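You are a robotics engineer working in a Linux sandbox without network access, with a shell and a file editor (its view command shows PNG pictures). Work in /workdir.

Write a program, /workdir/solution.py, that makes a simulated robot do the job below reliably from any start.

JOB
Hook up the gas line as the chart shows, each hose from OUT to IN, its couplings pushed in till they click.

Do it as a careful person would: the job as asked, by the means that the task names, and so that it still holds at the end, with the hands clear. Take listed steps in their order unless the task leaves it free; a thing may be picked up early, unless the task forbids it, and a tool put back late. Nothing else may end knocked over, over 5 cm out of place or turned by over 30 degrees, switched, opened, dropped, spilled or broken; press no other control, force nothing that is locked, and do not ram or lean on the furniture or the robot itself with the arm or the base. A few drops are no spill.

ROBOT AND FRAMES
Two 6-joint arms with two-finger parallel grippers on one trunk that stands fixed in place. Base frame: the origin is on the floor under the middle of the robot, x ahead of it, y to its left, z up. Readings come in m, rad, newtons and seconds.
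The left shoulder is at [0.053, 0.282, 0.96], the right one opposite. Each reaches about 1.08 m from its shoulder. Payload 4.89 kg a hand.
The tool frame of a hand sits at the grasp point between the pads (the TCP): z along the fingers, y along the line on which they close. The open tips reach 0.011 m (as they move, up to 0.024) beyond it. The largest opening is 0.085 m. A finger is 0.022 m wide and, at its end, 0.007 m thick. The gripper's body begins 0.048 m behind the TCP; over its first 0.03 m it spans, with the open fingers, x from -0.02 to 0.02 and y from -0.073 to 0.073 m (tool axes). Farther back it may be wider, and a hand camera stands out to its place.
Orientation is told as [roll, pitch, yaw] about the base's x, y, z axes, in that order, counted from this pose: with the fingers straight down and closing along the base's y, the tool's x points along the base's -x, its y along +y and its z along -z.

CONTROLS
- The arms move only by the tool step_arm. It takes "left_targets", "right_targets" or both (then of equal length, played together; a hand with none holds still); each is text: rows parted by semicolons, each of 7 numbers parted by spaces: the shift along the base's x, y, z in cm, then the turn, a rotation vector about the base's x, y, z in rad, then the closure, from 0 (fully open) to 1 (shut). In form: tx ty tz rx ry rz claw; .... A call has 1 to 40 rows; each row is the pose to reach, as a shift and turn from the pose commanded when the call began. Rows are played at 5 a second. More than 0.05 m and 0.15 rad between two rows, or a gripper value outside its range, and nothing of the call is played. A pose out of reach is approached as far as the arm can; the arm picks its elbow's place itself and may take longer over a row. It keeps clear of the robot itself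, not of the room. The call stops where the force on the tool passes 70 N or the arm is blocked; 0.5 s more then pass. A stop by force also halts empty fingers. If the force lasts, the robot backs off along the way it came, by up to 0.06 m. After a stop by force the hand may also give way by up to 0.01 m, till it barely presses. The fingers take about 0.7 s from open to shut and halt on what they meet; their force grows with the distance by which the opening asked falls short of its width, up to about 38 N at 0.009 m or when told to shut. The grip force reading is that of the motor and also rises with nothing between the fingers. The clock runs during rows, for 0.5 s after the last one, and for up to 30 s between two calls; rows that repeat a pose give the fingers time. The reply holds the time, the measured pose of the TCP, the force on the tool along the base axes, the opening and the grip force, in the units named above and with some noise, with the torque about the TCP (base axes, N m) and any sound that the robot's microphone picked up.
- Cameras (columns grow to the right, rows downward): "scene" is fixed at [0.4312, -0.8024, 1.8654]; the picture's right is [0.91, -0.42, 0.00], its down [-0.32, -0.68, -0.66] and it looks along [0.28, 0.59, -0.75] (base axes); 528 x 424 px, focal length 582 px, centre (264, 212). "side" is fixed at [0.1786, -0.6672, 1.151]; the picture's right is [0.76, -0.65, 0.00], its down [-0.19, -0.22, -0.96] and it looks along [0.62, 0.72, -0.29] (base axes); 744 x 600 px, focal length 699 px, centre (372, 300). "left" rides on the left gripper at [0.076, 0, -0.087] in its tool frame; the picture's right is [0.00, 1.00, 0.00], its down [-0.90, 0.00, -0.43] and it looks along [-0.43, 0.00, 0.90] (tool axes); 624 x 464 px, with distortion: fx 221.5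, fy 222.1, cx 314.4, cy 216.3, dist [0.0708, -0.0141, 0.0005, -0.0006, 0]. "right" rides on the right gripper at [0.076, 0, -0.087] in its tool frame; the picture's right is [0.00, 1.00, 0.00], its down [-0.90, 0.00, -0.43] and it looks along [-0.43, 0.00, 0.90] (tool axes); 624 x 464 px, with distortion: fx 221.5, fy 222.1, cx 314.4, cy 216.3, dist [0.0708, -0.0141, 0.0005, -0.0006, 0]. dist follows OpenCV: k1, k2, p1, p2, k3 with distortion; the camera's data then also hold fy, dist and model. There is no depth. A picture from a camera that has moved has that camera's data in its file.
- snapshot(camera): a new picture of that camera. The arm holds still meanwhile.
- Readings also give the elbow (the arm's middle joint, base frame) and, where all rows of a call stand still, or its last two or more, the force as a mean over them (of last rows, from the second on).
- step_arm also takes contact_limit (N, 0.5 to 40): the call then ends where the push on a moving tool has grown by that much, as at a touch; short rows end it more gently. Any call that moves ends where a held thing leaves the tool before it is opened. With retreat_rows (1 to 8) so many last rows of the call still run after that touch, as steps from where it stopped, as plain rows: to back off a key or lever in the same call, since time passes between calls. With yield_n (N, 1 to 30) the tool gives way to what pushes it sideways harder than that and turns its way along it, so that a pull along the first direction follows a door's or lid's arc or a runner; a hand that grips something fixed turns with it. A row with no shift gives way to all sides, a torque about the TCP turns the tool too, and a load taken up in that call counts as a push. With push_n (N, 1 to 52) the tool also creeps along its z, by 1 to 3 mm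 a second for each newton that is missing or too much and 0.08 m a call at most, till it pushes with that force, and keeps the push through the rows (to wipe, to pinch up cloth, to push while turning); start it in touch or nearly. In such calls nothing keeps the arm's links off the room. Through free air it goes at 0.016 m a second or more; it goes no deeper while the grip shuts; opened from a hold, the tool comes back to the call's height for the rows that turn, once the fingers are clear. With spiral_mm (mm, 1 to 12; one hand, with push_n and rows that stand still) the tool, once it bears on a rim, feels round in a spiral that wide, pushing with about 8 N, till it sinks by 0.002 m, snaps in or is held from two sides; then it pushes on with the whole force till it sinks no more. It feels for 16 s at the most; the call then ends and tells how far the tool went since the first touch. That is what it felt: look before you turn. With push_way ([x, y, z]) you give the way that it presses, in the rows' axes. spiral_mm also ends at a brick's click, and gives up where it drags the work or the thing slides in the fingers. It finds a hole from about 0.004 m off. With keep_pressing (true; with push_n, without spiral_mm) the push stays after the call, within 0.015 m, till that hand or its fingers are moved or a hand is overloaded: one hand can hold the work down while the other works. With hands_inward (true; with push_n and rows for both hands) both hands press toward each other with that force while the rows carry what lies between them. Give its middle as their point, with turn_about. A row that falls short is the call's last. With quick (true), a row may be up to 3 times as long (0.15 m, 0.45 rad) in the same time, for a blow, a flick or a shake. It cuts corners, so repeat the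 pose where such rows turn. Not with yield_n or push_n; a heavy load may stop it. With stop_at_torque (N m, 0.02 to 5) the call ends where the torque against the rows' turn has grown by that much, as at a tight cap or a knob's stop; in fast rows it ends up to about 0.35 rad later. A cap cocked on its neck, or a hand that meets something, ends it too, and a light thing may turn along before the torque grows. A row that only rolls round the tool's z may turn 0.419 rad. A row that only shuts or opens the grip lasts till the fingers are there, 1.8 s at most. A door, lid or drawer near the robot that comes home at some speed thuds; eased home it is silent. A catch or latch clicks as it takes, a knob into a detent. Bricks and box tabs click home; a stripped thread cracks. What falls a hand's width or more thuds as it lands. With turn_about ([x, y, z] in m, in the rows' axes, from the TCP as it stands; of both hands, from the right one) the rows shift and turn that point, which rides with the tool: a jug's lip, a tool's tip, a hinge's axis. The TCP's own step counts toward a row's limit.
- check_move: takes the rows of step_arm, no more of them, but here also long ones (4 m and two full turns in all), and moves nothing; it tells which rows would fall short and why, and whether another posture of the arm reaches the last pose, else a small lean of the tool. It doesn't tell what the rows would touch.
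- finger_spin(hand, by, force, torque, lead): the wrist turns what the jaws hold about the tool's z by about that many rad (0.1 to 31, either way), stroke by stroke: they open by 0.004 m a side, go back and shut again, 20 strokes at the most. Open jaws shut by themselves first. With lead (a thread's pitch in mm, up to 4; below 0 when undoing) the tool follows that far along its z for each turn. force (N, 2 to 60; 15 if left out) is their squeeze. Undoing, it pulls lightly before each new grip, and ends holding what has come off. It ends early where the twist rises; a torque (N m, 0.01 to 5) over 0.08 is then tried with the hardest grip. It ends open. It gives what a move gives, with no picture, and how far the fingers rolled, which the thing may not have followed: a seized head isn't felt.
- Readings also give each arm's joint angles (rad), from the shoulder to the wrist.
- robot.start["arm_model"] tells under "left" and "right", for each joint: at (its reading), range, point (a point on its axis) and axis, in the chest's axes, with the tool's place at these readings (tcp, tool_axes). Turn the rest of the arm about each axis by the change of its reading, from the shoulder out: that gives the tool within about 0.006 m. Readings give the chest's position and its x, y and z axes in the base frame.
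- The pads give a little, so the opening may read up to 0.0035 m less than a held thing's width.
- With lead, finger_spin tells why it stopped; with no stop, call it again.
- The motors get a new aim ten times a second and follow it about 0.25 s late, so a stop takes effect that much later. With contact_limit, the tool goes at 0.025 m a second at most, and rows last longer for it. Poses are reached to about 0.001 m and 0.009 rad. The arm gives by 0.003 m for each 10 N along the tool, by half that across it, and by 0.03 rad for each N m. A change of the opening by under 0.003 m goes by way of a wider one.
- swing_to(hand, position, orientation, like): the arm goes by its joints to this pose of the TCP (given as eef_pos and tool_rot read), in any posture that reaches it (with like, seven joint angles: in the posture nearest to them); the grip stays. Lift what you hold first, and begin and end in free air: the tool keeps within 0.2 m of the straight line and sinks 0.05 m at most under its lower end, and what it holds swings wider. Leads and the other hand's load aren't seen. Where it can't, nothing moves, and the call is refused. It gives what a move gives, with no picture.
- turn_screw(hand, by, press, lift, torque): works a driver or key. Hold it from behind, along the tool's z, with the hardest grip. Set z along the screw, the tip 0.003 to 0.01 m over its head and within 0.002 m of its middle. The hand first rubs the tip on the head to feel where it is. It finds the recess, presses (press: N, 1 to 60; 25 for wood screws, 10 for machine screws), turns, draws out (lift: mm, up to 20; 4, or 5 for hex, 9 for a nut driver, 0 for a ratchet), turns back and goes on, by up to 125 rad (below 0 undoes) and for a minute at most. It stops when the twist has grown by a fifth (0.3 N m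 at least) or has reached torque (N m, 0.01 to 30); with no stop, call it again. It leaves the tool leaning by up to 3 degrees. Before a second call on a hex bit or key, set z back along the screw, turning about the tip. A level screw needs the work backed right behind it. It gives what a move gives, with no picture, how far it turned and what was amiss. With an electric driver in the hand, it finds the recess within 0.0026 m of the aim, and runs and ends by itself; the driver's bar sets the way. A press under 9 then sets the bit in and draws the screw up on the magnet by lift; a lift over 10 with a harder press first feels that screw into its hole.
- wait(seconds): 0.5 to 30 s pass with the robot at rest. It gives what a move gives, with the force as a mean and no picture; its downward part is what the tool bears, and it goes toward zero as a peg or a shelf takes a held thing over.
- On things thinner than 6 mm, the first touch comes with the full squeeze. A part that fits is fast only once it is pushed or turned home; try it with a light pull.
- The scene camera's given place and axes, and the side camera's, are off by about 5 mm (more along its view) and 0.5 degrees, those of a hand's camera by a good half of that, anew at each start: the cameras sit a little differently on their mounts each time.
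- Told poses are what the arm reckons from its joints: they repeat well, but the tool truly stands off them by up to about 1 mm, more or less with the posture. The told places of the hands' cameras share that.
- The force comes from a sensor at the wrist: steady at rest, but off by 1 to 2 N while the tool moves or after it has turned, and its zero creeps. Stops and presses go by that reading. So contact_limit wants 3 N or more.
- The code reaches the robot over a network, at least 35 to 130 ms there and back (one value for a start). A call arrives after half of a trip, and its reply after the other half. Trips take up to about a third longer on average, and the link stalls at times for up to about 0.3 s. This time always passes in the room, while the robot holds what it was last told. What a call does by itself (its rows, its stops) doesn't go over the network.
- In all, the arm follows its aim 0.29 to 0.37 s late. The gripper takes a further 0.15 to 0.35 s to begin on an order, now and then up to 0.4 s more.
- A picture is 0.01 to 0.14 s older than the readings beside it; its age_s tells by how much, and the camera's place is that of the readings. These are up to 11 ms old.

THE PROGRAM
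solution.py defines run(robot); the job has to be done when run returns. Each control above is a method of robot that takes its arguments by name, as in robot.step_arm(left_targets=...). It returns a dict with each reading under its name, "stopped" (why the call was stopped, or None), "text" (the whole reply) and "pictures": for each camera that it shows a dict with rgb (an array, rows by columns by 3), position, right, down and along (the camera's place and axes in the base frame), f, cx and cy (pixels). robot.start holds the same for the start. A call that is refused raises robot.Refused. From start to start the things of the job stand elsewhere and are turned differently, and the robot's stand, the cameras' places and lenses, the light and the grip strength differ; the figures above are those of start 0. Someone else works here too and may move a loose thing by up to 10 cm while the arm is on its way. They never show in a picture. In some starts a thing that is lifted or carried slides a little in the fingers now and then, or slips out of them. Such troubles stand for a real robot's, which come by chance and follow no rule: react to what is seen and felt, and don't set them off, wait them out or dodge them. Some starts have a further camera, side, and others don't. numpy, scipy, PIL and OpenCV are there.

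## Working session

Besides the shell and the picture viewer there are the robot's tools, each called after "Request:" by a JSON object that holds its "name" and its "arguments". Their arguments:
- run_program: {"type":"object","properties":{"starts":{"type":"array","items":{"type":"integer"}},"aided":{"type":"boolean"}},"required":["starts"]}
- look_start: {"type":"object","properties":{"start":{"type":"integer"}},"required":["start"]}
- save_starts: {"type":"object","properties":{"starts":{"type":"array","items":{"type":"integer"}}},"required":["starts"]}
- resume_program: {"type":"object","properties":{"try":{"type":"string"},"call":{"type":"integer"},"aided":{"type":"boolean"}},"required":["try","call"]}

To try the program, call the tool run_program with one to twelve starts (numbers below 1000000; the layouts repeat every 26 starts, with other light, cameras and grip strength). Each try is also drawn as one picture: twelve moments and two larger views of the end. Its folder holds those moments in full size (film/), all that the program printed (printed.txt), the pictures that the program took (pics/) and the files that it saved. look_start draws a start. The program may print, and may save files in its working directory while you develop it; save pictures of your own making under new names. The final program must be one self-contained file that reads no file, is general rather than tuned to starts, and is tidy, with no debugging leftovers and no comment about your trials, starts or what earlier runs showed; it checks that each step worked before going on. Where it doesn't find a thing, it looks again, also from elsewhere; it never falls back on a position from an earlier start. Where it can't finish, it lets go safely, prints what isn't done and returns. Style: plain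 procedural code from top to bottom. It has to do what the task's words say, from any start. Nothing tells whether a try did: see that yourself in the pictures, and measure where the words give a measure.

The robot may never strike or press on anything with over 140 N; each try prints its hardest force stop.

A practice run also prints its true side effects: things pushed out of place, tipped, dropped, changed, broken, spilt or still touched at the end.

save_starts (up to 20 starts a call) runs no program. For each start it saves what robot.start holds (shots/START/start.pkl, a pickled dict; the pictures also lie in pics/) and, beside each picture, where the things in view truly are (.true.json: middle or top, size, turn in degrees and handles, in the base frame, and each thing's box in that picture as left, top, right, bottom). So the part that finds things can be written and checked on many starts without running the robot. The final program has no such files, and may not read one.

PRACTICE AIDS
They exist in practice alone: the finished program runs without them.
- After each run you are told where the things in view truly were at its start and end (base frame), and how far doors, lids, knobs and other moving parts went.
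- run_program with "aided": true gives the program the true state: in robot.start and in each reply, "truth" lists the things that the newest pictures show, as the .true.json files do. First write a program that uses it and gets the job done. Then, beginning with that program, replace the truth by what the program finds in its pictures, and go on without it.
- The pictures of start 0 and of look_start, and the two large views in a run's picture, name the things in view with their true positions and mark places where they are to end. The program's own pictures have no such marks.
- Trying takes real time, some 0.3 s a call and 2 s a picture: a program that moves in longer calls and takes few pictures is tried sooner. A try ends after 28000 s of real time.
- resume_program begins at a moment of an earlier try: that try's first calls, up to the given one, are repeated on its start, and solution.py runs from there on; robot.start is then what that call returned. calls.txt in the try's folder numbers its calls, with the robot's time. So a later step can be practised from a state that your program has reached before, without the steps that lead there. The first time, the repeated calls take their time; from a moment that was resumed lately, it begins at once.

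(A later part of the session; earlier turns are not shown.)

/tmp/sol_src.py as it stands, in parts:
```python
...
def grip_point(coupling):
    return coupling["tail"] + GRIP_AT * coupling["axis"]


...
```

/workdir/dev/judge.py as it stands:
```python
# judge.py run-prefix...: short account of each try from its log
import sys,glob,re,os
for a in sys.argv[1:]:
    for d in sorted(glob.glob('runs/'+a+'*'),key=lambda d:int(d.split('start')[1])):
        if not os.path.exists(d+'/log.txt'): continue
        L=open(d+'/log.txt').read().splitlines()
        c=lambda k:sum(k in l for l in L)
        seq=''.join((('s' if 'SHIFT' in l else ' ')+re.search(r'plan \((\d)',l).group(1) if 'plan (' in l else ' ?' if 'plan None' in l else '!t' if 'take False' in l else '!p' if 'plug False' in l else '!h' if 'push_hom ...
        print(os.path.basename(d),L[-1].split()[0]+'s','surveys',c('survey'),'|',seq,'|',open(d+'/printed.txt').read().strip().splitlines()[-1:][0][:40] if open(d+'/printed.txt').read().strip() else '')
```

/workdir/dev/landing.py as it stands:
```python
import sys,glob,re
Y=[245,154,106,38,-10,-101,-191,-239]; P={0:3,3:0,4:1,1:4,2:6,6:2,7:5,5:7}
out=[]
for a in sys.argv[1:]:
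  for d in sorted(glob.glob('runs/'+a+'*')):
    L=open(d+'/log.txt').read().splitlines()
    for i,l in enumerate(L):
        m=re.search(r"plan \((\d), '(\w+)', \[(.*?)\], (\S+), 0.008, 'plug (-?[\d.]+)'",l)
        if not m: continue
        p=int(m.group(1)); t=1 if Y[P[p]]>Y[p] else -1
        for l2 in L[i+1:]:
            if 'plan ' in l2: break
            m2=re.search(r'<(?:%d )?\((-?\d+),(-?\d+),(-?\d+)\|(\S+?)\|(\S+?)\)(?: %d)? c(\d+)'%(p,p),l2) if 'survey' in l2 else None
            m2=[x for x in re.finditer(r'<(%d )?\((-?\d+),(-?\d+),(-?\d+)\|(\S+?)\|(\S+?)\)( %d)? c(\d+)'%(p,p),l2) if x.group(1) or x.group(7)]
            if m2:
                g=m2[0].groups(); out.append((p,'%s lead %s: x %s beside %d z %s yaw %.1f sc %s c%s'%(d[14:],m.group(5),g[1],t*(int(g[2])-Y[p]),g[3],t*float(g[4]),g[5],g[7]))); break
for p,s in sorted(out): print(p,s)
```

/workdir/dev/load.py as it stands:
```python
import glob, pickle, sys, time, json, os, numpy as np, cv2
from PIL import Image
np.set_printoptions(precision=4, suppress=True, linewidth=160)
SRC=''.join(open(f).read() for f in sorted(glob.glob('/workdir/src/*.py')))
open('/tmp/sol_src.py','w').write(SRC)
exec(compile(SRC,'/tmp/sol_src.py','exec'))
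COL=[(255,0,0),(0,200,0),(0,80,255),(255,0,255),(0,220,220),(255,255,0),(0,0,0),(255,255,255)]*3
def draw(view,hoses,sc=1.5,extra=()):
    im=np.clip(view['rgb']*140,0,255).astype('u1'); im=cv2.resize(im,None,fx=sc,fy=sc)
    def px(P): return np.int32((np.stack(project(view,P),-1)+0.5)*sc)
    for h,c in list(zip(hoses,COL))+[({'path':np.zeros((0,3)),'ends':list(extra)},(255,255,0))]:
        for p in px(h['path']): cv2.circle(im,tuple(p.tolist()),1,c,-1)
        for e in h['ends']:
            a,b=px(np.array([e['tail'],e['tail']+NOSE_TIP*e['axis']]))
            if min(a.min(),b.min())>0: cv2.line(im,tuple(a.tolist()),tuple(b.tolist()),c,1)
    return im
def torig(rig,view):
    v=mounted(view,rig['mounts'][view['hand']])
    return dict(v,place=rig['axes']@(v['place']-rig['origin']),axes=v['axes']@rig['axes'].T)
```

```bash
cd /workdir && python3 dev/judge.py 014 && python3 dev/landing.py 014 && cat runs/014_start5/log.txt | cut -c1-330
```

```text
014_start1 345s surveys 9 |  4 1 2 6 3 0 7 5 | The gas line is hooked up as the chart s
014_start4 334s surveys 9 |  4 1 6 2 5 7 3 0 | The gas line is hooked up as the chart s
014_start5 614s surveys 29 |  2!p 6 2 4 s1 s5 5 7 s1 1 s3 3 ? ? ? ? | Not done: the hose from port 1 (OUT) to 
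014_start6 365s surveys 10 |  4 1 6 2 5 7 3!p 3 0 | The gas line is hooked up as the chart s
014_start7 363s surveys 10 |  4 1 3 0 s2 6 2 5 7 | The gas line is hooked up as the chart s
014_start9 380s surveys 10 |  4 1 6 2 5 7 s3 3 0 | The gas line is hooked up as the chart s
014_start14 502s surveys 21 |  6 2 4 1 7 5 s3 3 0 | The gas line is hooked up as the chart s
014_start16 382s surveys 10 |  4 1 3 0 s2 6 2 5 7 | The gas line is hooked up as the chart s
014_start24 385s surveys 11 |  4!p 1 4 3 0 s2 6 2 5 7 | The gas line is hooked up as the chart s
014_start25 341s surveys 9 |  2 6 5 7 4 1 3 0 | The gas line is hooked up as the chart s
1 24 lead -0.02: x -168 beside 116 z 8 yaw 1.0 sc 1.0 c13
2 1 lead -0.1: x -178 beside 132 z 8 yaw 1.0 sc 1.0 c13
2 25 lead -0.02: x -152 beside 110 z 8 yaw 0.8 sc 1.0 c13
3 1 lead 0.1: x -183 beside 173 z 8 yaw 1.2 sc 1.0 c12
3 14 lead 0.1: x -170 beside 174 z 8 yaw 1.2 sc 1.0 c13
3 16 lead 0.1: x -172 beside 187 z 8 yaw 1.1 sc 1.0 c14
3 24 lead 0.1: x -189 beside 178 z 8 yaw 1.2 sc 1.0 c13
3 25 lead 0.06: x -190 beside 151 z 8 yaw 1.2 sc 0.9 c12
3 4 lead 0.06: x -191 beside 149 z 8 yaw 1.2 sc 0.9 c15
3 5 lead 0.1: x -163 beside 77 z 17 yaw 0.1 sc 0.8 c18
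3 6 lead 0.1: x -190 beside 170 z 8 yaw 1.2 sc 1.0 c13
3 7 lead 0.1: x -176 beside 171 z 8 yaw 1.1 sc 1.0 c14
3 9 lead 0.1: x -175 beside 193 z 8 yaw 1.1 sc 1.0 c11
4 1 lead 0.02: x -150 beside 114 z 8 yaw 0.8 sc 1.0 c13
4 14 lead 0.02: x -144 beside 110 z 8 yaw 0.8 sc 1.0 c13
4 16 lead 0.02: x -163 beside 114 z 8 yaw 0.9 sc 1.0 c14
4 25 lead 0.02: x -174 beside 108 z 8 yaw 0.9 sc 1.0 c12
4 4 lead 0.02: x -166 beside 107 z 8 yaw 0.9 sc 1.0 c13
4 5 lead 0.02: x -94 beside 131 z 9 yaw 0.4 sc 0.9 c13
4 6 lead 0.02: x -145 beside 107 z 8 yaw 0.8 sc 1.0 c12
4 7 lead 0.02: x -162 beside 107 z 8 yaw 0.9 sc 0.9 c13
4 9 lead 0.02: x -156 beside 114 z 8 yaw 0.8 sc 1.0 c12
5 16 lead -0.02: x -177 beside 124 z 8 yaw 1.0 sc 1.0 c14
5 24 lead -0.02: x -189 beside 111 z 8 yaw 1.1 sc 1.0 c13
5 25 lead -0.02: x -181 beside 119 z 9 yaw 1.1 sc 1.0 c12
5 4 lead -0.02: x -193 beside 113 z 8 yaw 1.1 sc 1.0 c13
5 5 lead -0.02: x -172 beside 124 z 8 yaw 1.0 sc 1.0 c12
5 6 lead -0.02: x -183 beside 109 z 8 yaw 1.1 sc 1.0 c13
5 7 lead -0.02: x -177 beside 110 z 8 yaw 1.0 sc 1.0 c14
5 9 lead -0.02: x -176 beside 119 z 8 yaw 1.0 sc 1.0 c12
6 14 lead 0.02: x -179 beside 121 z 9 yaw 1.0 sc 1.0 c13
6 16 lead 0.02: x -168 beside 115 z 8 yaw 0.9 sc 0.9 c14
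6 24 lead 0.02: x -170 beside 110 z 8 yaw 1.0 sc 1.0 c13
6 4 lead 0.02: x -188 beside 110 z 8 yaw 1.1 sc 0.9 c14
6 5 lead 0.02: x -152 beside 112 z 9 yaw 0.8 sc 1.0 c13
6 6 lead 0.02: x -188 beside 110 z 8 yaw 1.1 sc 1.0 c12
6 7 lead 0.02: x -146 beside 131 z 8 yaw 1.0 sc 0.9 c14
6 9 lead 0.02: x -180 beside 109 z 8 yaw 1.1 sc 1.0 c12
7 1 lead 0.02: x -166 beside 112 z 8 yaw 0.9 sc 1.0 c13
7 14 lead 0.02: x -163 beside 118 z 8 yaw 0.9 sc 0.9 c12
18 d1 survey [] <(-236,1,8|1.6|1.0) (-140,4,8|1.6|1.0) c8 m47> <(-11,324,10|0.5|0.9) (-57,407,9|0.5|0.9) c7 m48> <(-170,102,8|-1.1|0.9) (-88,153,8|-1.0|0.8) c8 m47> <(73,-415,9|0.2|1.0) (82,-314,3|0.2|0.0) c12 m0>
27 d2 survey [] <(61,-320,8|0.1|1.0) (73,-415,8|0.1|1.0) c9 m46> <(-58,407,9|0.5|0.9) (-12,324,10|0.5|0.9) c9 m46> <(-236,1,8|1.6|0.9) (-140,4,8|1.6|0.9) c9 m46> <(-88,153,8|-1.0|0.8) (-170,102,8|-1.1|0.9) c9 m46>
27     unreach left [-0.24, -0.0, 0.03, 1.62, 0.3] [-0.11, -0.0, 0.36, 1.62, 0.3] : row 7, 8 (row 7: joint 3 at its end (1 is at the shoulder); short by 0.035 m and 0.0 rad; another posture of
27   plan (2, 'right', [-0.236, 0.001, 0.008], 1.62, 0.008, 'plug -0.02') [(5, 1.1), (7, 4.4), (2, 0.4), (6, 0.4), (1, 4.0), (4, 1.4), (0, 5.7), (3, 5.2)]
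37   d3 close ([-0.3, 0.8, 0.0], 8.0, (0.0, 0.84))
46      [] [-0.188, -0.004, 0.195, 1.594, 0.291] [-0.2, -0.7, 0.5] 0.0 ['heard: thud', 'stopped in row 11 (right hand): the held thing left the tool']
46    plug False [-0.188, -0.004, 0.195, 1.594, 0.291] [-0.2, -0.7, 0.5] 0.0
57 d4 survey [] <(-140,4,8|1.6|1.0) (-211,24,8|1.4|1.0) c8 m47> <(-58,406,9|0.5|0.9) (-12,323,9|0.5|0.9) c8 m47> <(-170,102,8|-1.1|0.9) (-88,153,8|-1.0|0.9) c9 m46> <(73,-415,9|0.2|1.0) (82,-318,3|0.1|0.0) c12 m0>
66 d5 survey [] <(61,-320,9|0.1|0.9) (74,-416,8|0.1|1.0) c8 m47> <(-58,407,9|0.5|0.9) (-12,324,9|0.5|0.9) c9 m46> <(-211,24,8|1.4|0.9) (-140,4,8|1.6|0.9) c10 m45> <(-170,103,8|-1.1|0.9) (-88,153,8|-1.0|0.8) c10 m45>
66   plan (6, 'right', [-0.14, 0.004, 0.008], 1.6, 0.008, 'plug 0.02') [(5, 1.0), (7, 4.5), (2, 1.1), (6, 0.4), (4, 4.6), (1, 7.8), (0, 6.3), (3, 5.2)]
76   d6 close ([-1.0, 0.7, 0.0], 8.0, (0.0, 0.95))
102      ['push_n', 'push_way', 'spiral_mm'] [-0.024, -0.191, 0.063, 0.003, 0.248] [-3.0, -0.1, 1.3] 0.0157 ['the right tool went since the first touch: [0.0068, 0.0002, 0.0015]', 'heard: snap', 'stopped in row 2 (right hand): sank']
102    push_home True [-0.024, -0.191, 0.063, 0.003, 0.248] [-3.0, -0.1, 1.3] 0.0157
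113 d7 survey [6] <6 (-152,-79,9|0.8|1.0) c13 m42> <(-11,323,9|0.5|0.9) (-58,407,8|0.5|0.9) c8 m47> <(-88,153,8|-1.0|0.9) (-170,102,8|-1.1|0.9) c9 m46> <(73,-414,9|0.1|1.0) (83,-317,3|0.2|0.0) c13 m0>
123 d8 survey [6] <6 (-152,-79,8|0.8|0.9) c14 m41> <(61,-320,9|0.1|0.9) (72,-416,8|0.1|1.0) c9 m46> <(-58,406,9|0.5|0.9) (-12,324,10|0.5|0.9) c9 m46> <(-88,153,8|-1.0|0.8) (-170,102,8|-1.1|0.8) c9 m46>
123   plan (2, 'left', [-0.152, -0.079, 0.008], 0.82, 0.008, 'plug None') [(2, -7.3), (5, 6.5), (7, 7.6), (1, 0.5), (4, 0.0), (0, 5.2), (3, 4.7)]
129   d9 close ([-1.1, 1.2, 0.0], 8.0, (0.0, 1.04))
147      ['push_n', 'push_way', 'spiral_mm'] [-0.024, 0.106, 0.063, -0.003, 0.249] [-3.2, 0.6, 3.0] 0.0157 ['the left tool went since the first touch: [0.0093, -0.0003, 0.0014]', 'heard: snap', 'stopped in row 2 (left hand): sank']
147    push_home True [-0.024, 0.106, 0.063, -0.003, 0.249] [-3.2, 0.6, 3.0] 0.0157
158 d10 survey [2, 6] <(-58,406,9|0.5|1.0) (-11,324,9|0.5|0.9) c8 m47> <(-88,153,8|-1.0|0.9) (-170,103,8|-1.1|0.9) c8 m47> <(73,-415,9|0.2|1.0) (83,-324,3|-0.0|0.0) c12 m0>
167 d11 survey [2, 6] <(61,-320,9|0.1|1.0) (73,-415,8|0.2|1.0) c8 m47> <(-57,407,9|0.5|0.9) (-12,324,10|0.5|0.9) c9 m46> <(-170,102,8|-1.1|0.8) (-88,153,8|-1.0|0.8) c9 m46>
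167   plan (4, 'left', [-0.17, 0.102, 0.008], -1.06, 0.008, 'plug 0.02') [(5, 0.0), (7, 1.7), (4, 0.0), (1, 1.1), (0, 5.2), (3, 4.7)]
175   d12 close ([-0.1, 0.2, -0.1], 8.0, (0.0, 1.03))
202      ['push_n', 'push_way', 'spiral_mm'] [-0.023, -0.01, 0.063, 0.009, 0.237] [-2.1, 0.9, 0.1] 0.0157 ['the left tool went since the first touch: [0.0096, -0.0004, 0.0017]', 'heard: snap', 'stopped in row 2 (left hand): sank']
202    push_home True [-0.023, -0.01, 0.063, 0.009, 0.237] [-2.1, 0.9, 0.1] 0.0157
213 d13 survey [2, 4, 6] <4 (-94,121,9|0.4|0.9) c13 m42> <(-112,276,8|1.0|0.9) (-68,236,10|1.2|0.9) c9 m46> <(73,-414,9|0.2|1.0) (84,-321,3|0.1|0.0) c12 m0>
222 d14 survey [2, 4, 6] <4 (-93,121,8|0.4|0.9) c12 m43> <(61,-320,9|0.1|0.9) (73,-415,8|0.1|1.0) c9 m46> <(-68,236,9|1.2|0.8) (-112,276,8|1.0|0.8) c11 m44>
222   plan (1, 'left', [-0.193, 0.077, 0.003], 0.63, 0.003, 'SHIFT [-0.168, -0.123, 0.024, 0.633, 0.0]') [(1, -8.0), (5, 0.0), (7, 1.7), (3, 1.1), (0, 2.6)]
228   d15 close ([-0.5, 0.7, 0.0], 3.0, None)
254 d16 survey [2, 4, 6] <4 (-68,22,11|0.2|0.9) c11 m2> <(-190,74,8|1.3|1.0) (-163,69,8|1.8|0.9) c9 m2> <(73,-415,10|0.2|1.0) (84,-322,3|0.0|0.0) c12 m0>
263 d17 survey [2, 4, 6] <4 (-67,23,11|0.3|0.9) c13 m1> <(61,-320,9|0.1|1.0) (73,-415,8|0.1|1.0) c8 m47> <(-162,70,8|1.8|0.9) (-191,75,8|1.3|0.9) c10 m1>
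273 d18 survey [2, 4, 6] <4 (-67,24,11|0.3|0.8) c12 m4> <(73,-415,9|0.1|1.0) (60,-319,8|0.2|1.0) c7 m48> <(-162,69,8|1.8|0.9) (-190,74,8|1.3|1.0) c9 m4>
273     unreach left [-0.03, -0.33, 0.02, 0.07, 0.0] [-0.04, -0.04, 0.23, 0.51, -0.03] : row 2, 3, 4, 5 (row 2: joint 3 at its end (1 is at the shoulder); short by 0.025 m and 0.035 rad; no clear p
273   plan (5, 'right', [-0.027, -0.33, 0.003], 0.07, 0.003, 'SHIFT [-0.152, -0.33, 0.024, 0.072, 0.0]') [(1, 2.7), (7, 4.5), (5, 0.6), (3, 13.7), (0, 13.1)]
280   d19 close ([0.0, -0.3, 0.0], 3.0, None)
304 d20 survey [2, 4, 6] <4 (-67,23,10|0.3|0.9) c11 m2> <(-24,-391,9|0.2|1.0) (-64,-323,9|0.1|1.0) c9 m46> <(-162,70,8|1.9|0.9) (-191,75,8|1.3|1.0) c9 m2>
314 d21 survey [2, 4, 6] <4 (-67,23,11|0.3|0.9) c12 m2> <(-64,-323,9|0.1|1.0) (-24,-391,9|0.2|1.0) c9 m46> <(-162,70,8|1.8|0.9) (-191,74,8|1.3|0.9) c10 m2>
324 d22 survey [2, 4, 6] <4 (-67,24,11|0.3|0.8) c12 m5> <(-24,-391,9|0.2|1.0) (-64,-323,8|0.1|1.0) c8 m47> <(-190,74,8|1.3|1.0) (-162,70,8|1.8|0.9) c9 m5>
324   plan (5, 'right', [-0.064, -0.323, 0.008], 0.07, 0.008, 'plug -0.02') [(1, 2.7), (7, 4.5), (5, 1.3), (0, 13.1), (3, 13.7)]
330   d23 close ([0.3, 0.2, 0.0], 8.0, (0.0, 1.05))
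353      ['push_n', 'push_way', 'spiral_mm'] [-0.023, -0.1, 0.063, -0.004, 0.222] [-2.4, -0.3, 2.6] 0.0157 ['the right tool went since the first touch: [0.0098, 0.0002, 0.0023]', 'heard: snap', 'stopped in row 2 (right hand): sank']
353    push_home True [-0.023, -0.1, 0.063, -0.004, 0.222] [-2.4, -0.3, 2.6] 0.0157
363 d24 survey [2, 4, 5, 6] <2 6 c45 m10> <4 (-67,23,10|0.3|0.9) c10 m4> <5 (-172,-225,8|-1.0|1.0) c12 m30> <(-190,74,8|1.3|1.0) (-162,69,8|1.9|0.9) c9 m4>
373 d25 survey [2, 4, 5, 6] <2 6 c45 m10> <4 (-67,22,10|0.2|0.9) c12 m5> <5 (-173,-224,8|-1.0|1.0) c13 m42> <(-162,70,8|1.8|0.9) (-190,74,8|1.3|0.9) c9 m5>
383 d26 survey [2, 4, 5, 6] <2 6 c30 m25> <4 (-67,24,11|0.3|0.8) c12 m4> <5 (-173,-224,8|-1.0|1.0) c13 m42> <(-162,70,8|1.8|0.9) (-191,74,8|1.3|1.0) c10 m4>
383   plan (7, 'right', [-0.173, -0.224, 0.008], -1.0, 0.008, 'plug None') [(1, 2.7), (7, -8.0), (3, 13.7), (0, 13.1)]
389   d27 close ([-0.6, -0.7, 0.0], 8.0, (0.0, 1.03))
407      ['push_n', 'push_way', 'spiral_mm'] [-0.023, -0.239, 0.063, 0.005, 0.251] [-2.4, 0.1, -0.4] 0.0157 ['the right tool went since the first touch: [0.0092, -0.0001, 0.0015]', 'heard: snap', 'stopped in row 2 (right hand): sank']
407    push_home True [-0.023, -0.239, 0.063, 0.005, 0.251] [-2.4, 0.1, -0.4] 0.0157
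418 d28 survey [2, 4, 5, 6, 7] <2 6 c45 m10> <4 (-68,22,10|0.3|0.9) c10 m4> <(-190,73,8|1.3|0.9) (-163,69,8|1.8|0.9) c9 m4>
427 d29 survey [2, 4, 5, 6, 7] <6 2 c26 m29> <4 (-67,23,11|0.2|0.9) c12 m3> <(-162,69,8|1.8|0.9) (-190,74,8|1.3|0.9) c9 m3>
437 d30 survey [2, 4, 5, 6, 7] <4 (-67,24,11|0.3|0.8) c12 m5> <(-162,70,8|1.8|1.0) (-190,74,8|1.3|1.0) c9 m5>
437   plan (1, 'right', [-0.176, -0.005, 0.003], 0.36, 0.003, 'SHIFT [-0.201, 0.12, 0.024, 0.364, 0.0]') [(1, 2.7), (3, 13.7), (0, 13.2)]
445   d31 close ([-0.3, 0.7, 0.0], 3.0, None)
470 d32 survey [2, 4, 5, 6, 7] <2 6 c45 m10> <4 (-192,190,9|1.4|1.0) c12 m40> <(-194,76,8|1.5|1.0) (-162,81,12|1.7|0.9) c9 m34>
470   plan (1, 'left', [-0.192, 0.19, 0.009], 1.42, 0.008, 'plug None') [(1, -6.6), (0, 5.4), (3, 6.7)]
476   d33 close ([-1.5, 0.1, -0.9], 8.0, (0.0, 0.9))
495      ['push_n', 'push_way', 'spiral_mm'] [-0.024, 0.153, 0.063, 0.005, 0.234] [-2.7, 0.5, 0.6] 0.0157 ['the left tool went since the first touch: [0.0071, -0.0004, 0.0018]', 'heard: snap', 'stopped in row 2 (left hand): sank']
495    push_home True [-0.024, 0.153, 0.063, 0.005, 0.234] [-2.7, 0.5, 0.6] 0.0157
507 d34 survey [1, 2, 4, 5, 6, 7] <6 2 c45 m10> <(-163,92,10|1.8|0.7) (-194,76,8|1.5|0.6) c16 m39>
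507   plan (3, 'left', [-0.153, 0.053, 0.003], -1.25, 0.003, 'SHIFT [-0.128, 0.078, 0.024, -2.853, 0.0]') [(3, 0.6), (0, 2.6)]
516   d35 close ([0.2, 0.1, 0.0], 3.0, None)
544 d36 survey [1, 2, 4, 5, 6, 7] <(-92,90,8|0.3|0.7) (-200,134,9|1.8|0.9) c10 m41>
544   plan (3, 'left', [-0.2, 0.134, 0.009], 1.8, 0.008, 'plug 0.1') [(0, 2.8), (3, 0.8)]
550   d37 close ([-1.1, 0.1, -0.7], 8.0, (0.0, 0.83))
576      ['push_n', 'push_way', 'spiral_mm'] [-0.025, 0.038, 0.063, 0.005, 0.241] [-1.8, -0.2, 0.5] 0.0157 ['the left tool went since the first touch: [0.0095, -0.0003, 0.0016]', 'heard: snap', 'stopped in row 2 (left hand): sank']
576    push_home True [-0.025, 0.038, 0.063, 0.005, 0.241] [-1.8, -0.2, 0.5] 0.0157
586 d38 survey [1, 2, 3, 4, 5, 6, 7] <3 (-163,115,17|0.1|0.8) c18 m37>
586   plan None [(0, -8.0)]
596 d39 survey [1, 2, 3, 4, 5, 6, 7] <(-164,114,18|0.1|0.7) 3 c18 m37>
596   plan None [(0, -8.0)]
606 d40 survey [1, 2, 3, 4, 5, 6, 7] <(-164,115,20|0.1|0.8) 3 c18 m37>
606   plan None [(0, -8.0)]
614 d41 survey [1, 2, 3, 4, 5, 6, 7] <(-164,115,17|0.1|0.7) 3 c19 m36>
614   plan None [(0, -8.0)]
```

View /workdir/runs/014_start5/film.png

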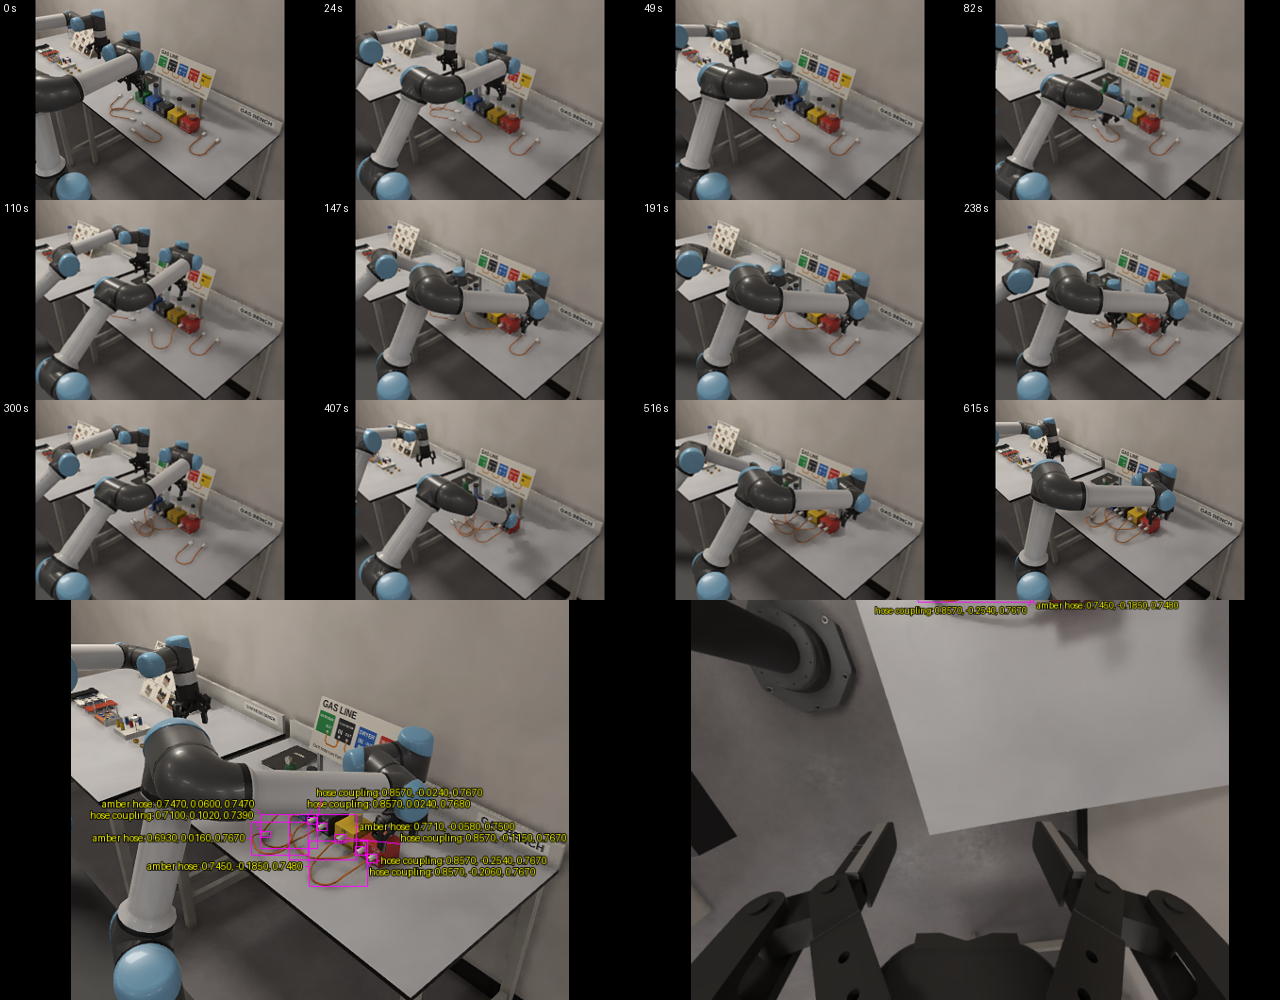

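```bash
cd /workdir && cat dev/show.py dev/t_bench.py; python3 dev/show.py 014_start5:13,16,34,38
```

```text
exec(open('dev/load.py').read())
# show.py rundir [ids]: top-down mosaics of the surveys with the traced hoses
def topdown(D,res=0.002,over=True):
    rig=D['rig']; views=[torig(rig,make_view(p,h)) for h,p,t in D['raw']]
    xs=np.arange(0.17,-0.33,-res); ys=np.arange(0.56,-0.56,-res)
    P=np.stack(np.broadcast_arrays(xs[:,None],ys[None,:],0.006),-1)
    best=np.full(P.shape[:2],9.); im=np.zeros(P.shape)
    for v in views:
        d=np.linalg.norm(P-v['place'],axis=-1)+3*(sample(v,v['hidden'],P,1.0)>0.5)
        m=d<best; im[m]=sample(v,v['rgb'],P)[m]; best=np.minimum(best,d)
    im=np.clip(im*150,0,255).astype('u1')
    px=lambda p:(int(round((0.56-p[1])/res)),int(round((0.17-p[0])/res)))
    if over:
      for h,c in zip(D['hoses'],COL):
        for p in h['path'][::2]: cv2.circle(im,px(p),0 if res>0.0015 else 1,c,-1)
        for e in h['ends']: cv2.line(im,px(e['tail']),px(e['tail']+NOSE_TIP*e['axis']),c,1)
    return im
if __name__=='__main__':
    ims=[]
    for a in sys.argv[1:]:
        d,_,ids=a.partition(':')
        for f in sorted(glob.glob('runs/'+d+'/d*_survey.pkl')):
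            k=int(os.path.basename(f)[1:].split('_')[0])
            if ids=='last':
                if f!=sorted(glob.glob('runs/'+d+'/d*_survey.pkl'))[-1]: continue
            elif ids and str(k) not in ids.split(','): continue
            im=topdown(pickle.load(open(f,'rb'))); cv2.putText(im,'%s d%d'%(d[4:],k),(3,14),0,0.5,(255,255,0),1); ims.append(im)
    n=3 if len(ims)>4 else 2
    ims+=[ims[0]*0]*(-len(ims)%n)
    Image.fromarray(np.vstack([np.hstack(ims[i:i+n]) for i in range(0,len(ims),n)])).save('v/a.png')
exec(open('dev/load.py').read())
exec(open('dev/show.py').read().split("if __name__")[0].split("\n",1)[1])
def in_reach(rig,hand,path): return all(np.hypot(p[0]+0.869-0.053,p[1]-0.282*SIDE[hand])<0.945 for p in path)
ims=[]
for a in sys.argv[1:]:
    d,k=a.split(':'); f=sorted(glob.glob('runs/%s/d*_survey.pkl'%d))[-1] if k=='last' else 'runs/%s/d%02d_survey.pkl'%(d,int(k))
    D=pickle.load(open(f,'rb')); rig=D['rig']; rig['setbacks']=[]; views=[torig(rig,make_view(p,h)) for h,p,t in D['raw']]
    D['hoses']=hoses=read_bench(rig,views); plan=choose(rig,hoses)
    print(a,' '.join('<%s c%.0f m%.0f>' % (' '.join(str(e['port']) if e['port'] is not None else '(%.0f,%.0f,%.0f|%.1f|%.1f)' % (*(grip_point(e) * 1000), bearing(e['axis']), e['score']) for e in h['ends']), h['cost'], h['margin']) for h in hoses))
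    print('   ',plan and (plan['port'],plan['hand'],plan['handle']['point'].round(3),plan['way'][-1].round(2) if 'way' in plan else 'plug'))
    im=topdown(D); cv2.putText(im,a,(3,14),0,0.5,(255,255,0),1); ims.append(im)
n=3 if len(ims)>4 else 2; ims+=[ims[0]*0]*(-len(ims)%n)
Image.fromarray(np.vstack([np.hstack(ims[i:i+n]) for i in range(0,len(ims),n)])).save('v/a.png')
```

```bash
cd /workdir && grep -B3 -A4 "plug False" runs/014_start6/log.txt runs/014_start24/log.txt -h | cut -c1-300; cut -c1-260 runs/014_start14/log.txt | grep survey
```

```text
263   plan (3, 'left', [-0.057, 0.337, 0.008], -0.2, 0.008, 'plug 0.1') [(3, 0.1), (0, 3.9)]
269   d14 close ([0.8, -0.0, -0.3], 8.0, (0.0, 1.05))
278      [] [-0.086, 0.34, 0.227, -0.185, 0.309] [-1.0, -0.2, 0.4] 0.0 ['heard: thud', 'stopped in row 12 (left hand): the held thing left the tool']
278    plug False [-0.086, 0.34, 0.227, -0.185, 0.309] [-1.0, -0.2, 0.4] 0.0
289 d15 survey [1, 2, 4, 5, 6, 7] <(-36,431,8|-0.1|1.0) (-35,328,9|-0.1|1.0) c8 m47>
289   plan (3, 'left', [-0.035, 0.328, 0.009], -0.13, 0.008, 'plug 0.1') [(0, 3.8), (3, 0.8)]
296   d16 close ([0.9, -0.3, -1.1], 8.0, (0.0, 1.05))
318      ['push_n', 'push_way', 'spiral_mm'] [-0.023, 0.038, 0.062, -0.003, 0.252] [-1.5, -1.0, 0.8] 0.0156 ['the left tool went since the first touch: [0.0092, -0.0001, 0.0014]', 'heard: snap', 'stopped in row 2 (left hand): sank']
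--
17   plan (4, 'left', [-0.189, 0.098, 0.008], -1.69, 0.008, 'plug 0.02') [(5, 5.3), (7, 5.7), (2, 1.3), (6, 1.9), (1, 0.4), (4, 0.0), (0, 10.2), (3, 9.1)]
27   d2 close ([0.5, -1.9, -0.5], 8.0, (0.0, 1.03))
35      [] [-0.157, 0.102, 0.2, -1.663, 0.305] [-0.5, 0.1, -0.1] 0.0 ['heard: thud', 'stopped in row 10 (left hand): the held thing left the tool']
35    plug False [-0.157, 0.102, 0.2, -1.663, 0.305] [-0.5, 0.1, -0.1] 0.0
46 d3 survey [] <(-6,-342,8|0.1|1.0) (4,-419,8|0.2|1.0) c8 m47> <(-77,470,9|0.1|0.9) (-68,375,8|0.1|1.0) c10 m45> <(-65,-149,8|1.9|0.9) (-157,-177,8|1.9|1.0) c8 m47> <(-94,89,8|-1.7|0.9) (-170,80,8|-1.5|0.9) c8 m47>
46   plan (1, 'left', [-0.094, 0.089, 0.008], -1.67, 0.008, 'plug -0.02') [(5, 5.1), (7, 5.6), (6, 3.0), (2, 2.5), (1, 0.3), (4, 0.7), (0, 10.5), (3, 9.2)]
55   d4 close ([1.2, -1.7, -0.3], 8.0, (0.0, 1.02))
80      ['push_n', 'push_way', 'spiral_mm'] [-0.023, 0.152, 0.063, 0.001, 0.228] [-2.2, -0.1, -0.2] 0.0157 ['the left tool went since the first touch: [0.0139, -0.0017, 0.0007]', 'heard: snap', 'stopped in row 2 (left hand): sank']
19 d1 survey [] <(121,-439,10|-0.4|1.0) (157,-351,8|-0.4|1.0) c12 m43> <(-197,-14,8|1.7|1.0) (-102,-6,8|1.7|1.0) c8 m47> <(-194,89,8|-1.6|1.0) (-98,91,8|-1.6|0.9) c9 m46> <(93,425,9|0.5|1.0) (139,330,-7|0.1|0.0) c18 m0> <(41,-286,12|0.4|0.3) (260,-445,3|-0.1|0
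29 d2 survey [] <(120,-439,8|-0.4|1.0) (158,-351,9|-0.4|0.8) c11 m44> <(-197,-14,8|1.7|1.0) (-102,-6,8|1.7|0.9) c8 m47> <(-194,90,8|-1.6|0.9) (-98,91,8|-1.5|0.9) c9 m46> <(93,425,8|0.5|1.0) (162,345,3|0.4|0.0) c13 m0>
40 d3 survey [] <(94,425,9|0.5|1.0) (141,342,8|0.5|1.1) c7 m48> <(157,-351,8|-0.4|1.1) (121,-439,9|-0.4|1.0) c7 m48> <(-197,-14,8|1.7|1.0) (-102,-6,8|1.7|1.0) c8 m47> <(-98,91,8|-1.6|0.9) (-194,90,8|-1.6|1.0) c8 m47>
88 d5 survey [6] <6 (-179,-70,9|1.0|1.0) c13 m42> <(158,-350,8|-0.4|1.0) (121,-438,10|-0.4|1.0) c13 m42> <(-193,90,8|-1.6|1.0) (-98,92,8|-1.6|0.9) c8 m47> <(94,425,9|0.5|1.0) (157,334,3|0.1|0.0) c21 m0> <(40,-287,13|0.4|0.3) (176,-336,3|1.6|0.0) c74 m0>
98 d6 survey [6] <6 (-179,-70,8|1.0|0.9) c13 m42> <(157,-351,9|-0.4|0.8) (121,-439,8|-0.4|1.0) c11 m44> <(-194,89,8|-1.5|0.9) (-98,91,8|-1.5|0.9) c10 m45> <(94,425,8|0.5|1.0) (156,347,9|0.5|0.0) c14 m0>
108 d7 survey [6] <6 (-179,-70,8|1.0|0.9) c9 m46> <(140,342,8|0.5|1.0) (94,425,9|0.5|1.0) c7 m30> <(157,-351,8|-0.4|1.1) (121,-439,9|-0.4|1.0) c7 m48> <(-193,90,8|-1.6|1.0) (-97,91,8|-1.5|1.0) c8 m47>
147 d9 survey [2, 6] <(121,-439,9|-0.4|1.0) (157,-351,8|-0.4|1.0) c13 m42> <(-193,89,8|-1.6|1.0) (-99,92,8|-1.6|0.8) c8 m32> <(94,425,9|0.5|1.0) (154,341,3|0.4|0.0) c21 m0> <(-32,101,44|0.1|0.4) (-30,-231,14|-1.4|0.0) c59 m0>
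157 d10 survey [2, 6] <(108,352,49|0.4|1.0) (94,425,8|0.5|1.0) c40 m15> <(158,-351,9|-0.4|0.8) (120,-439,8|-0.4|1.0) c12 m38> <(-98,91,8|-1.5|0.8) (-194,89,8|-1.6|0.9) c9 m41>
205 d12 survey [2, 4, 6] <4 (-144,100,8|0.8|1.0) c13 m42> <(121,-439,9|-0.4|1.0) (158,-351,8|-0.4|1.0) c13 m42> <(94,425,9|0.5|1.0) (135,342,15|0.2|0.0) c20 m0> <(49,-290,10|0.3|0.3) (256,-447,9|-0.1|0.0) c76 m0>
215 d13 survey [2, 4, 6] <4 (-144,100,8|0.8|0.9) c12 m35> <(158,-351,9|-0.4|0.8) (121,-440,8|-0.4|1.0) c11 m44> <(93,425,8|0.5|1.0) (162,344,3|0.4|0.0) c14 m0> <(-33,102,43|0.1|0.3) (-182,69,3|0.9|0.0) c53 m0>
225 d14 survey [2, 4, 6] <4 (-144,100,8|0.8|1.0) c13 m42> <(94,425,9|0.5|1.0) (141,341,8|0.5|1.1) c7 m48> <(122,-439,8|-0.4|1.0) (157,-352,8|-0.4|1.1) c6 m49>
270 d16 survey [1, 2, 4, 6] <(157,-351,8|-0.4|1.0) (121,-439,9|-0.4|1.0) c13 m42> <(94,425,9|0.5|1.0) (143,330,5|-0.1|0.0) c21 m0> <(61,312,41|-2.6|0.4) (280,526,3|1.7|0.0) c107 m0>
279 d17 survey [1, 2, 4, 6] <(109,351,46|0.4|1.0) (94,425,8|0.5|1.0) c34 m21> <(157,-351,9|-0.4|0.8) (121,-438,8|-0.4|1.0) c11 m44>
325 d19 survey [1, 2, 4, 6, 7] <7 (-163,-121,8|0.9|0.9) c12 m43> <(94,425,9|0.5|1.0) (138,330,-8|0.2|0.0) c19 m0>
335 d20 survey [1, 2, 4, 6, 7] <7 (-163,-122,8|0.9|0.9) c12 m43> <(94,425,8|0.5|1.0) (149,343,-4|0.5|0.0) c14 m0> <(-33,100,44|0.2|0.4) (-34,151,54|0.1|0.0) c53 m0>
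345 d21 survey [1, 2, 4, 6, 7] <7 (-163,-121,8|0.9|0.9) c8 m47> <(94,425,9|0.5|1.0) (141,341,8|0.5|1.1) c8 m47>
382 d23 survey [1, 2, 4, 5, 6, 7] <(94,425,9|0.5|1.0) (142,351,26|0.3|0.0) c21 m0>
392 d24 survey [1, 2, 4, 5, 6, 7] <(108,352,48|0.4|1.0) (94,425,8|0.5|1.0) c40 m15>
425 d26 survey [1, 2, 4, 5, 6, 7] <(-77,460,8|0.4|1.0) (-53,358,9|0.3|1.0) c9 m46>
467 d28 survey [1, 2, 3, 4, 5, 6, 7] <3 (-170,212,8|1.2|1.0) c13 m42>
502 d30 survey [0, 1, 2, 3, 4, 5, 6, 7] <2 6 c45 m10>
```

View /workdir/v/a.png

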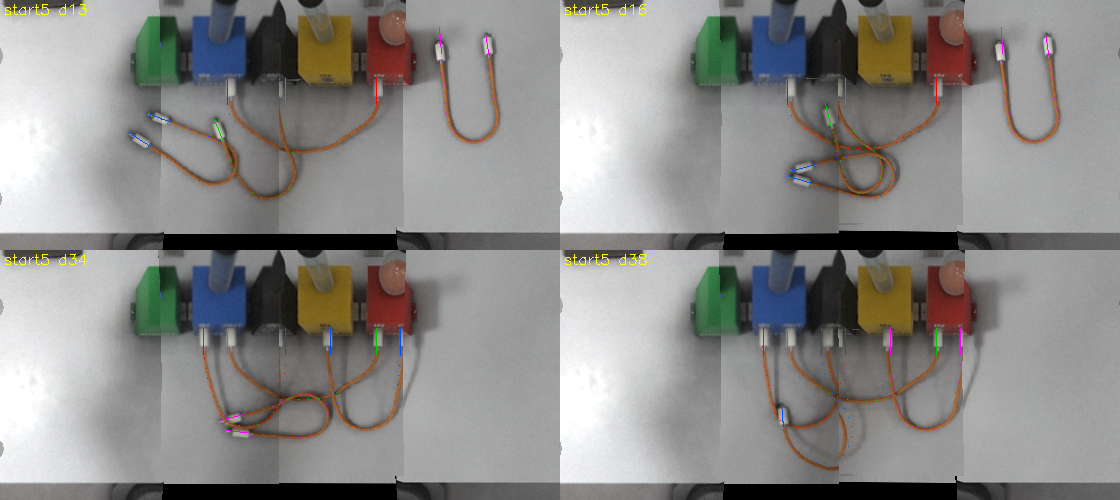

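```bash
cd /workdir && cat dev/ed.py dev/load.py && cat > /tmp/t.py <<'E'
exec(open('dev/load.py').read())
np.set_printoptions(suppress=True,linewidth=200)
for k in (38,40):
    D=pickle.load(open('runs/014_start5/d%d_survey.pkl'%k,'rb'))
    for h in D['hoses']:
        ports=[e['port'] for e in h['ends']]
        if 3 in ports or 1 in ports:
            print(ports); print((h['path'][::2]*1000).round().astype(int).T); print(h['shown'][::2].astype(int))
            for e in h['ends']:
                if e['port'] is None: print(grip_point(e).round(3), e['axis'].round(2))
E
python3 /tmp/t.py
```

```text
def sub(f,a,b,n=1):
    s=open(f).read(); assert s.count(a)>=1,(f,a); open(f,'w').write(s.replace(a,b,n))
def between(f,a,b,new):
    s=open(f).read(); i=s.index(a); j=s.index(b,i) if b else len(s); open(f,'w').write(s[:i]+new+s[j:])
import glob, pickle, sys, time, json, os, numpy as np, cv2
from PIL import Image
np.set_printoptions(precision=4, suppress=True, linewidth=160)
SRC=''.join(open(f).read() for f in sorted(glob.glob('/workdir/src/*.py')))
open('/tmp/sol_src.py','w').write(SRC)
exec(compile(SRC,'/tmp/sol_src.py','exec'))
COL=[(255,0,0),(0,200,0),(0,80,255),(255,0,255),(0,220,220),(255,255,0),(0,0,0),(255,255,255)]*3
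def draw(view,hoses,sc=1.5,extra=()):
    im=np.clip(view['rgb']*140,0,255).astype('u1'); im=cv2.resize(im,None,fx=sc,fy=sc)
    def px(P): return np.int32((np.stack(project(view,P),-1)+0.5)*sc)
    for h,c in list(zip(hoses,COL))+[({'path':np.zeros((0,3)),'ends':list(extra)},(255,255,0))]:
        for p in px(h['path']): cv2.circle(im,tuple(p.tolist()),1,c,-1)
        for e in h['ends']:
            a,b=px(np.array([e['tail'],e['tail']+NOSE_TIP*e['axis']]))
            if min(a.min(),b.min())>0: cv2.line(im,tuple(a.tolist()),tuple(b.tolist()),c,1)
    return im
def torig(rig,view):
    v=mounted(view,rig['mounts'][view['hand']])
    return dict(v,place=rig['axes']@(v['place']-rig['origin']),axes=v['axes']@rig['axes'].T)
[4, 1]
[[ -38  -57  -77  -95 -114 -132 -150 -165 -175 -182 -184 -179 -170 -154 -136 -118  -99  -81  -61  -42  -22]
 [ -10   -9   -6    0    7   14   17   29   45   64   84  103  120  132  136  141  145  148  152  154  157]
 [  42   38   34   30   27   23   15    8    3    3    3    3    7   11   16   23   30   37   40   43   46]]
[0 1 1 1 1 1 1 1 1 1 1 1 0 1 1 1 1 1 1 1 0]
[3, None]
[[ -38  -58  -78  -96 -113 -130 -146 -164 -183 -203 -222 -238 -250 -256 -255 -245 -235 -222 -207 -190 -173]
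 [  39   37   33   26   15    4   -8  -16  -22  -22  -17   -6   11   29   49   66   81   97  109  113  115]
 [  42   42   42   42   42   42   42   42   42   40   40   40   36   33   29   31   37   38   36   27   17]]
[0 1 1 1 1 1 1 1 1 1 1 1 1 1 1 1 1 1 1 1 0]
[-0.163  0.115  0.017] [ 0.91  0.08 -0.41]
[1, 4]
[[ -38  -58  -77  -95 -114 -133 -151 -164 -176 -182 -183 -176 -165 -150 -133 -115  -96  -78  -59  -40  -20]
 [ 154  152  149  145  141  136  132  121  105   86   67   48   31   18   12    7    0   -5  -10  -13  -15]
 [  42   42   38   30   25   21   13    3    5    9    9    8    8   12   19   27   30   33   38   43   47]]
[0 1 1 1 1 1 1 0 0 1 1 1 1 1 1 1 1 1 1 1 0]
[None, 3]
[[-182 -199 -214 -228 -238 -246 -252 -250 -240 -224 -206 -186 -167 -150 -134 -117 -100  -82  -62  -43  -24]
 [ 114  111  101   88   70   52   33   14   -3  -15  -23  -24  -19   -9    3   14   25   32   36   38   39]
 [  29   38   47   51   48   45   43   40   38   39   41   38   40   41   43   44   46   47   49   44   40]]
[1 1 1 1 1 1 1 1 1 1 1 1 1 1 1 1 1 1 1 1 0]
[-0.164  0.115  0.02 ] [ 0.88  0.06 -0.47]
```

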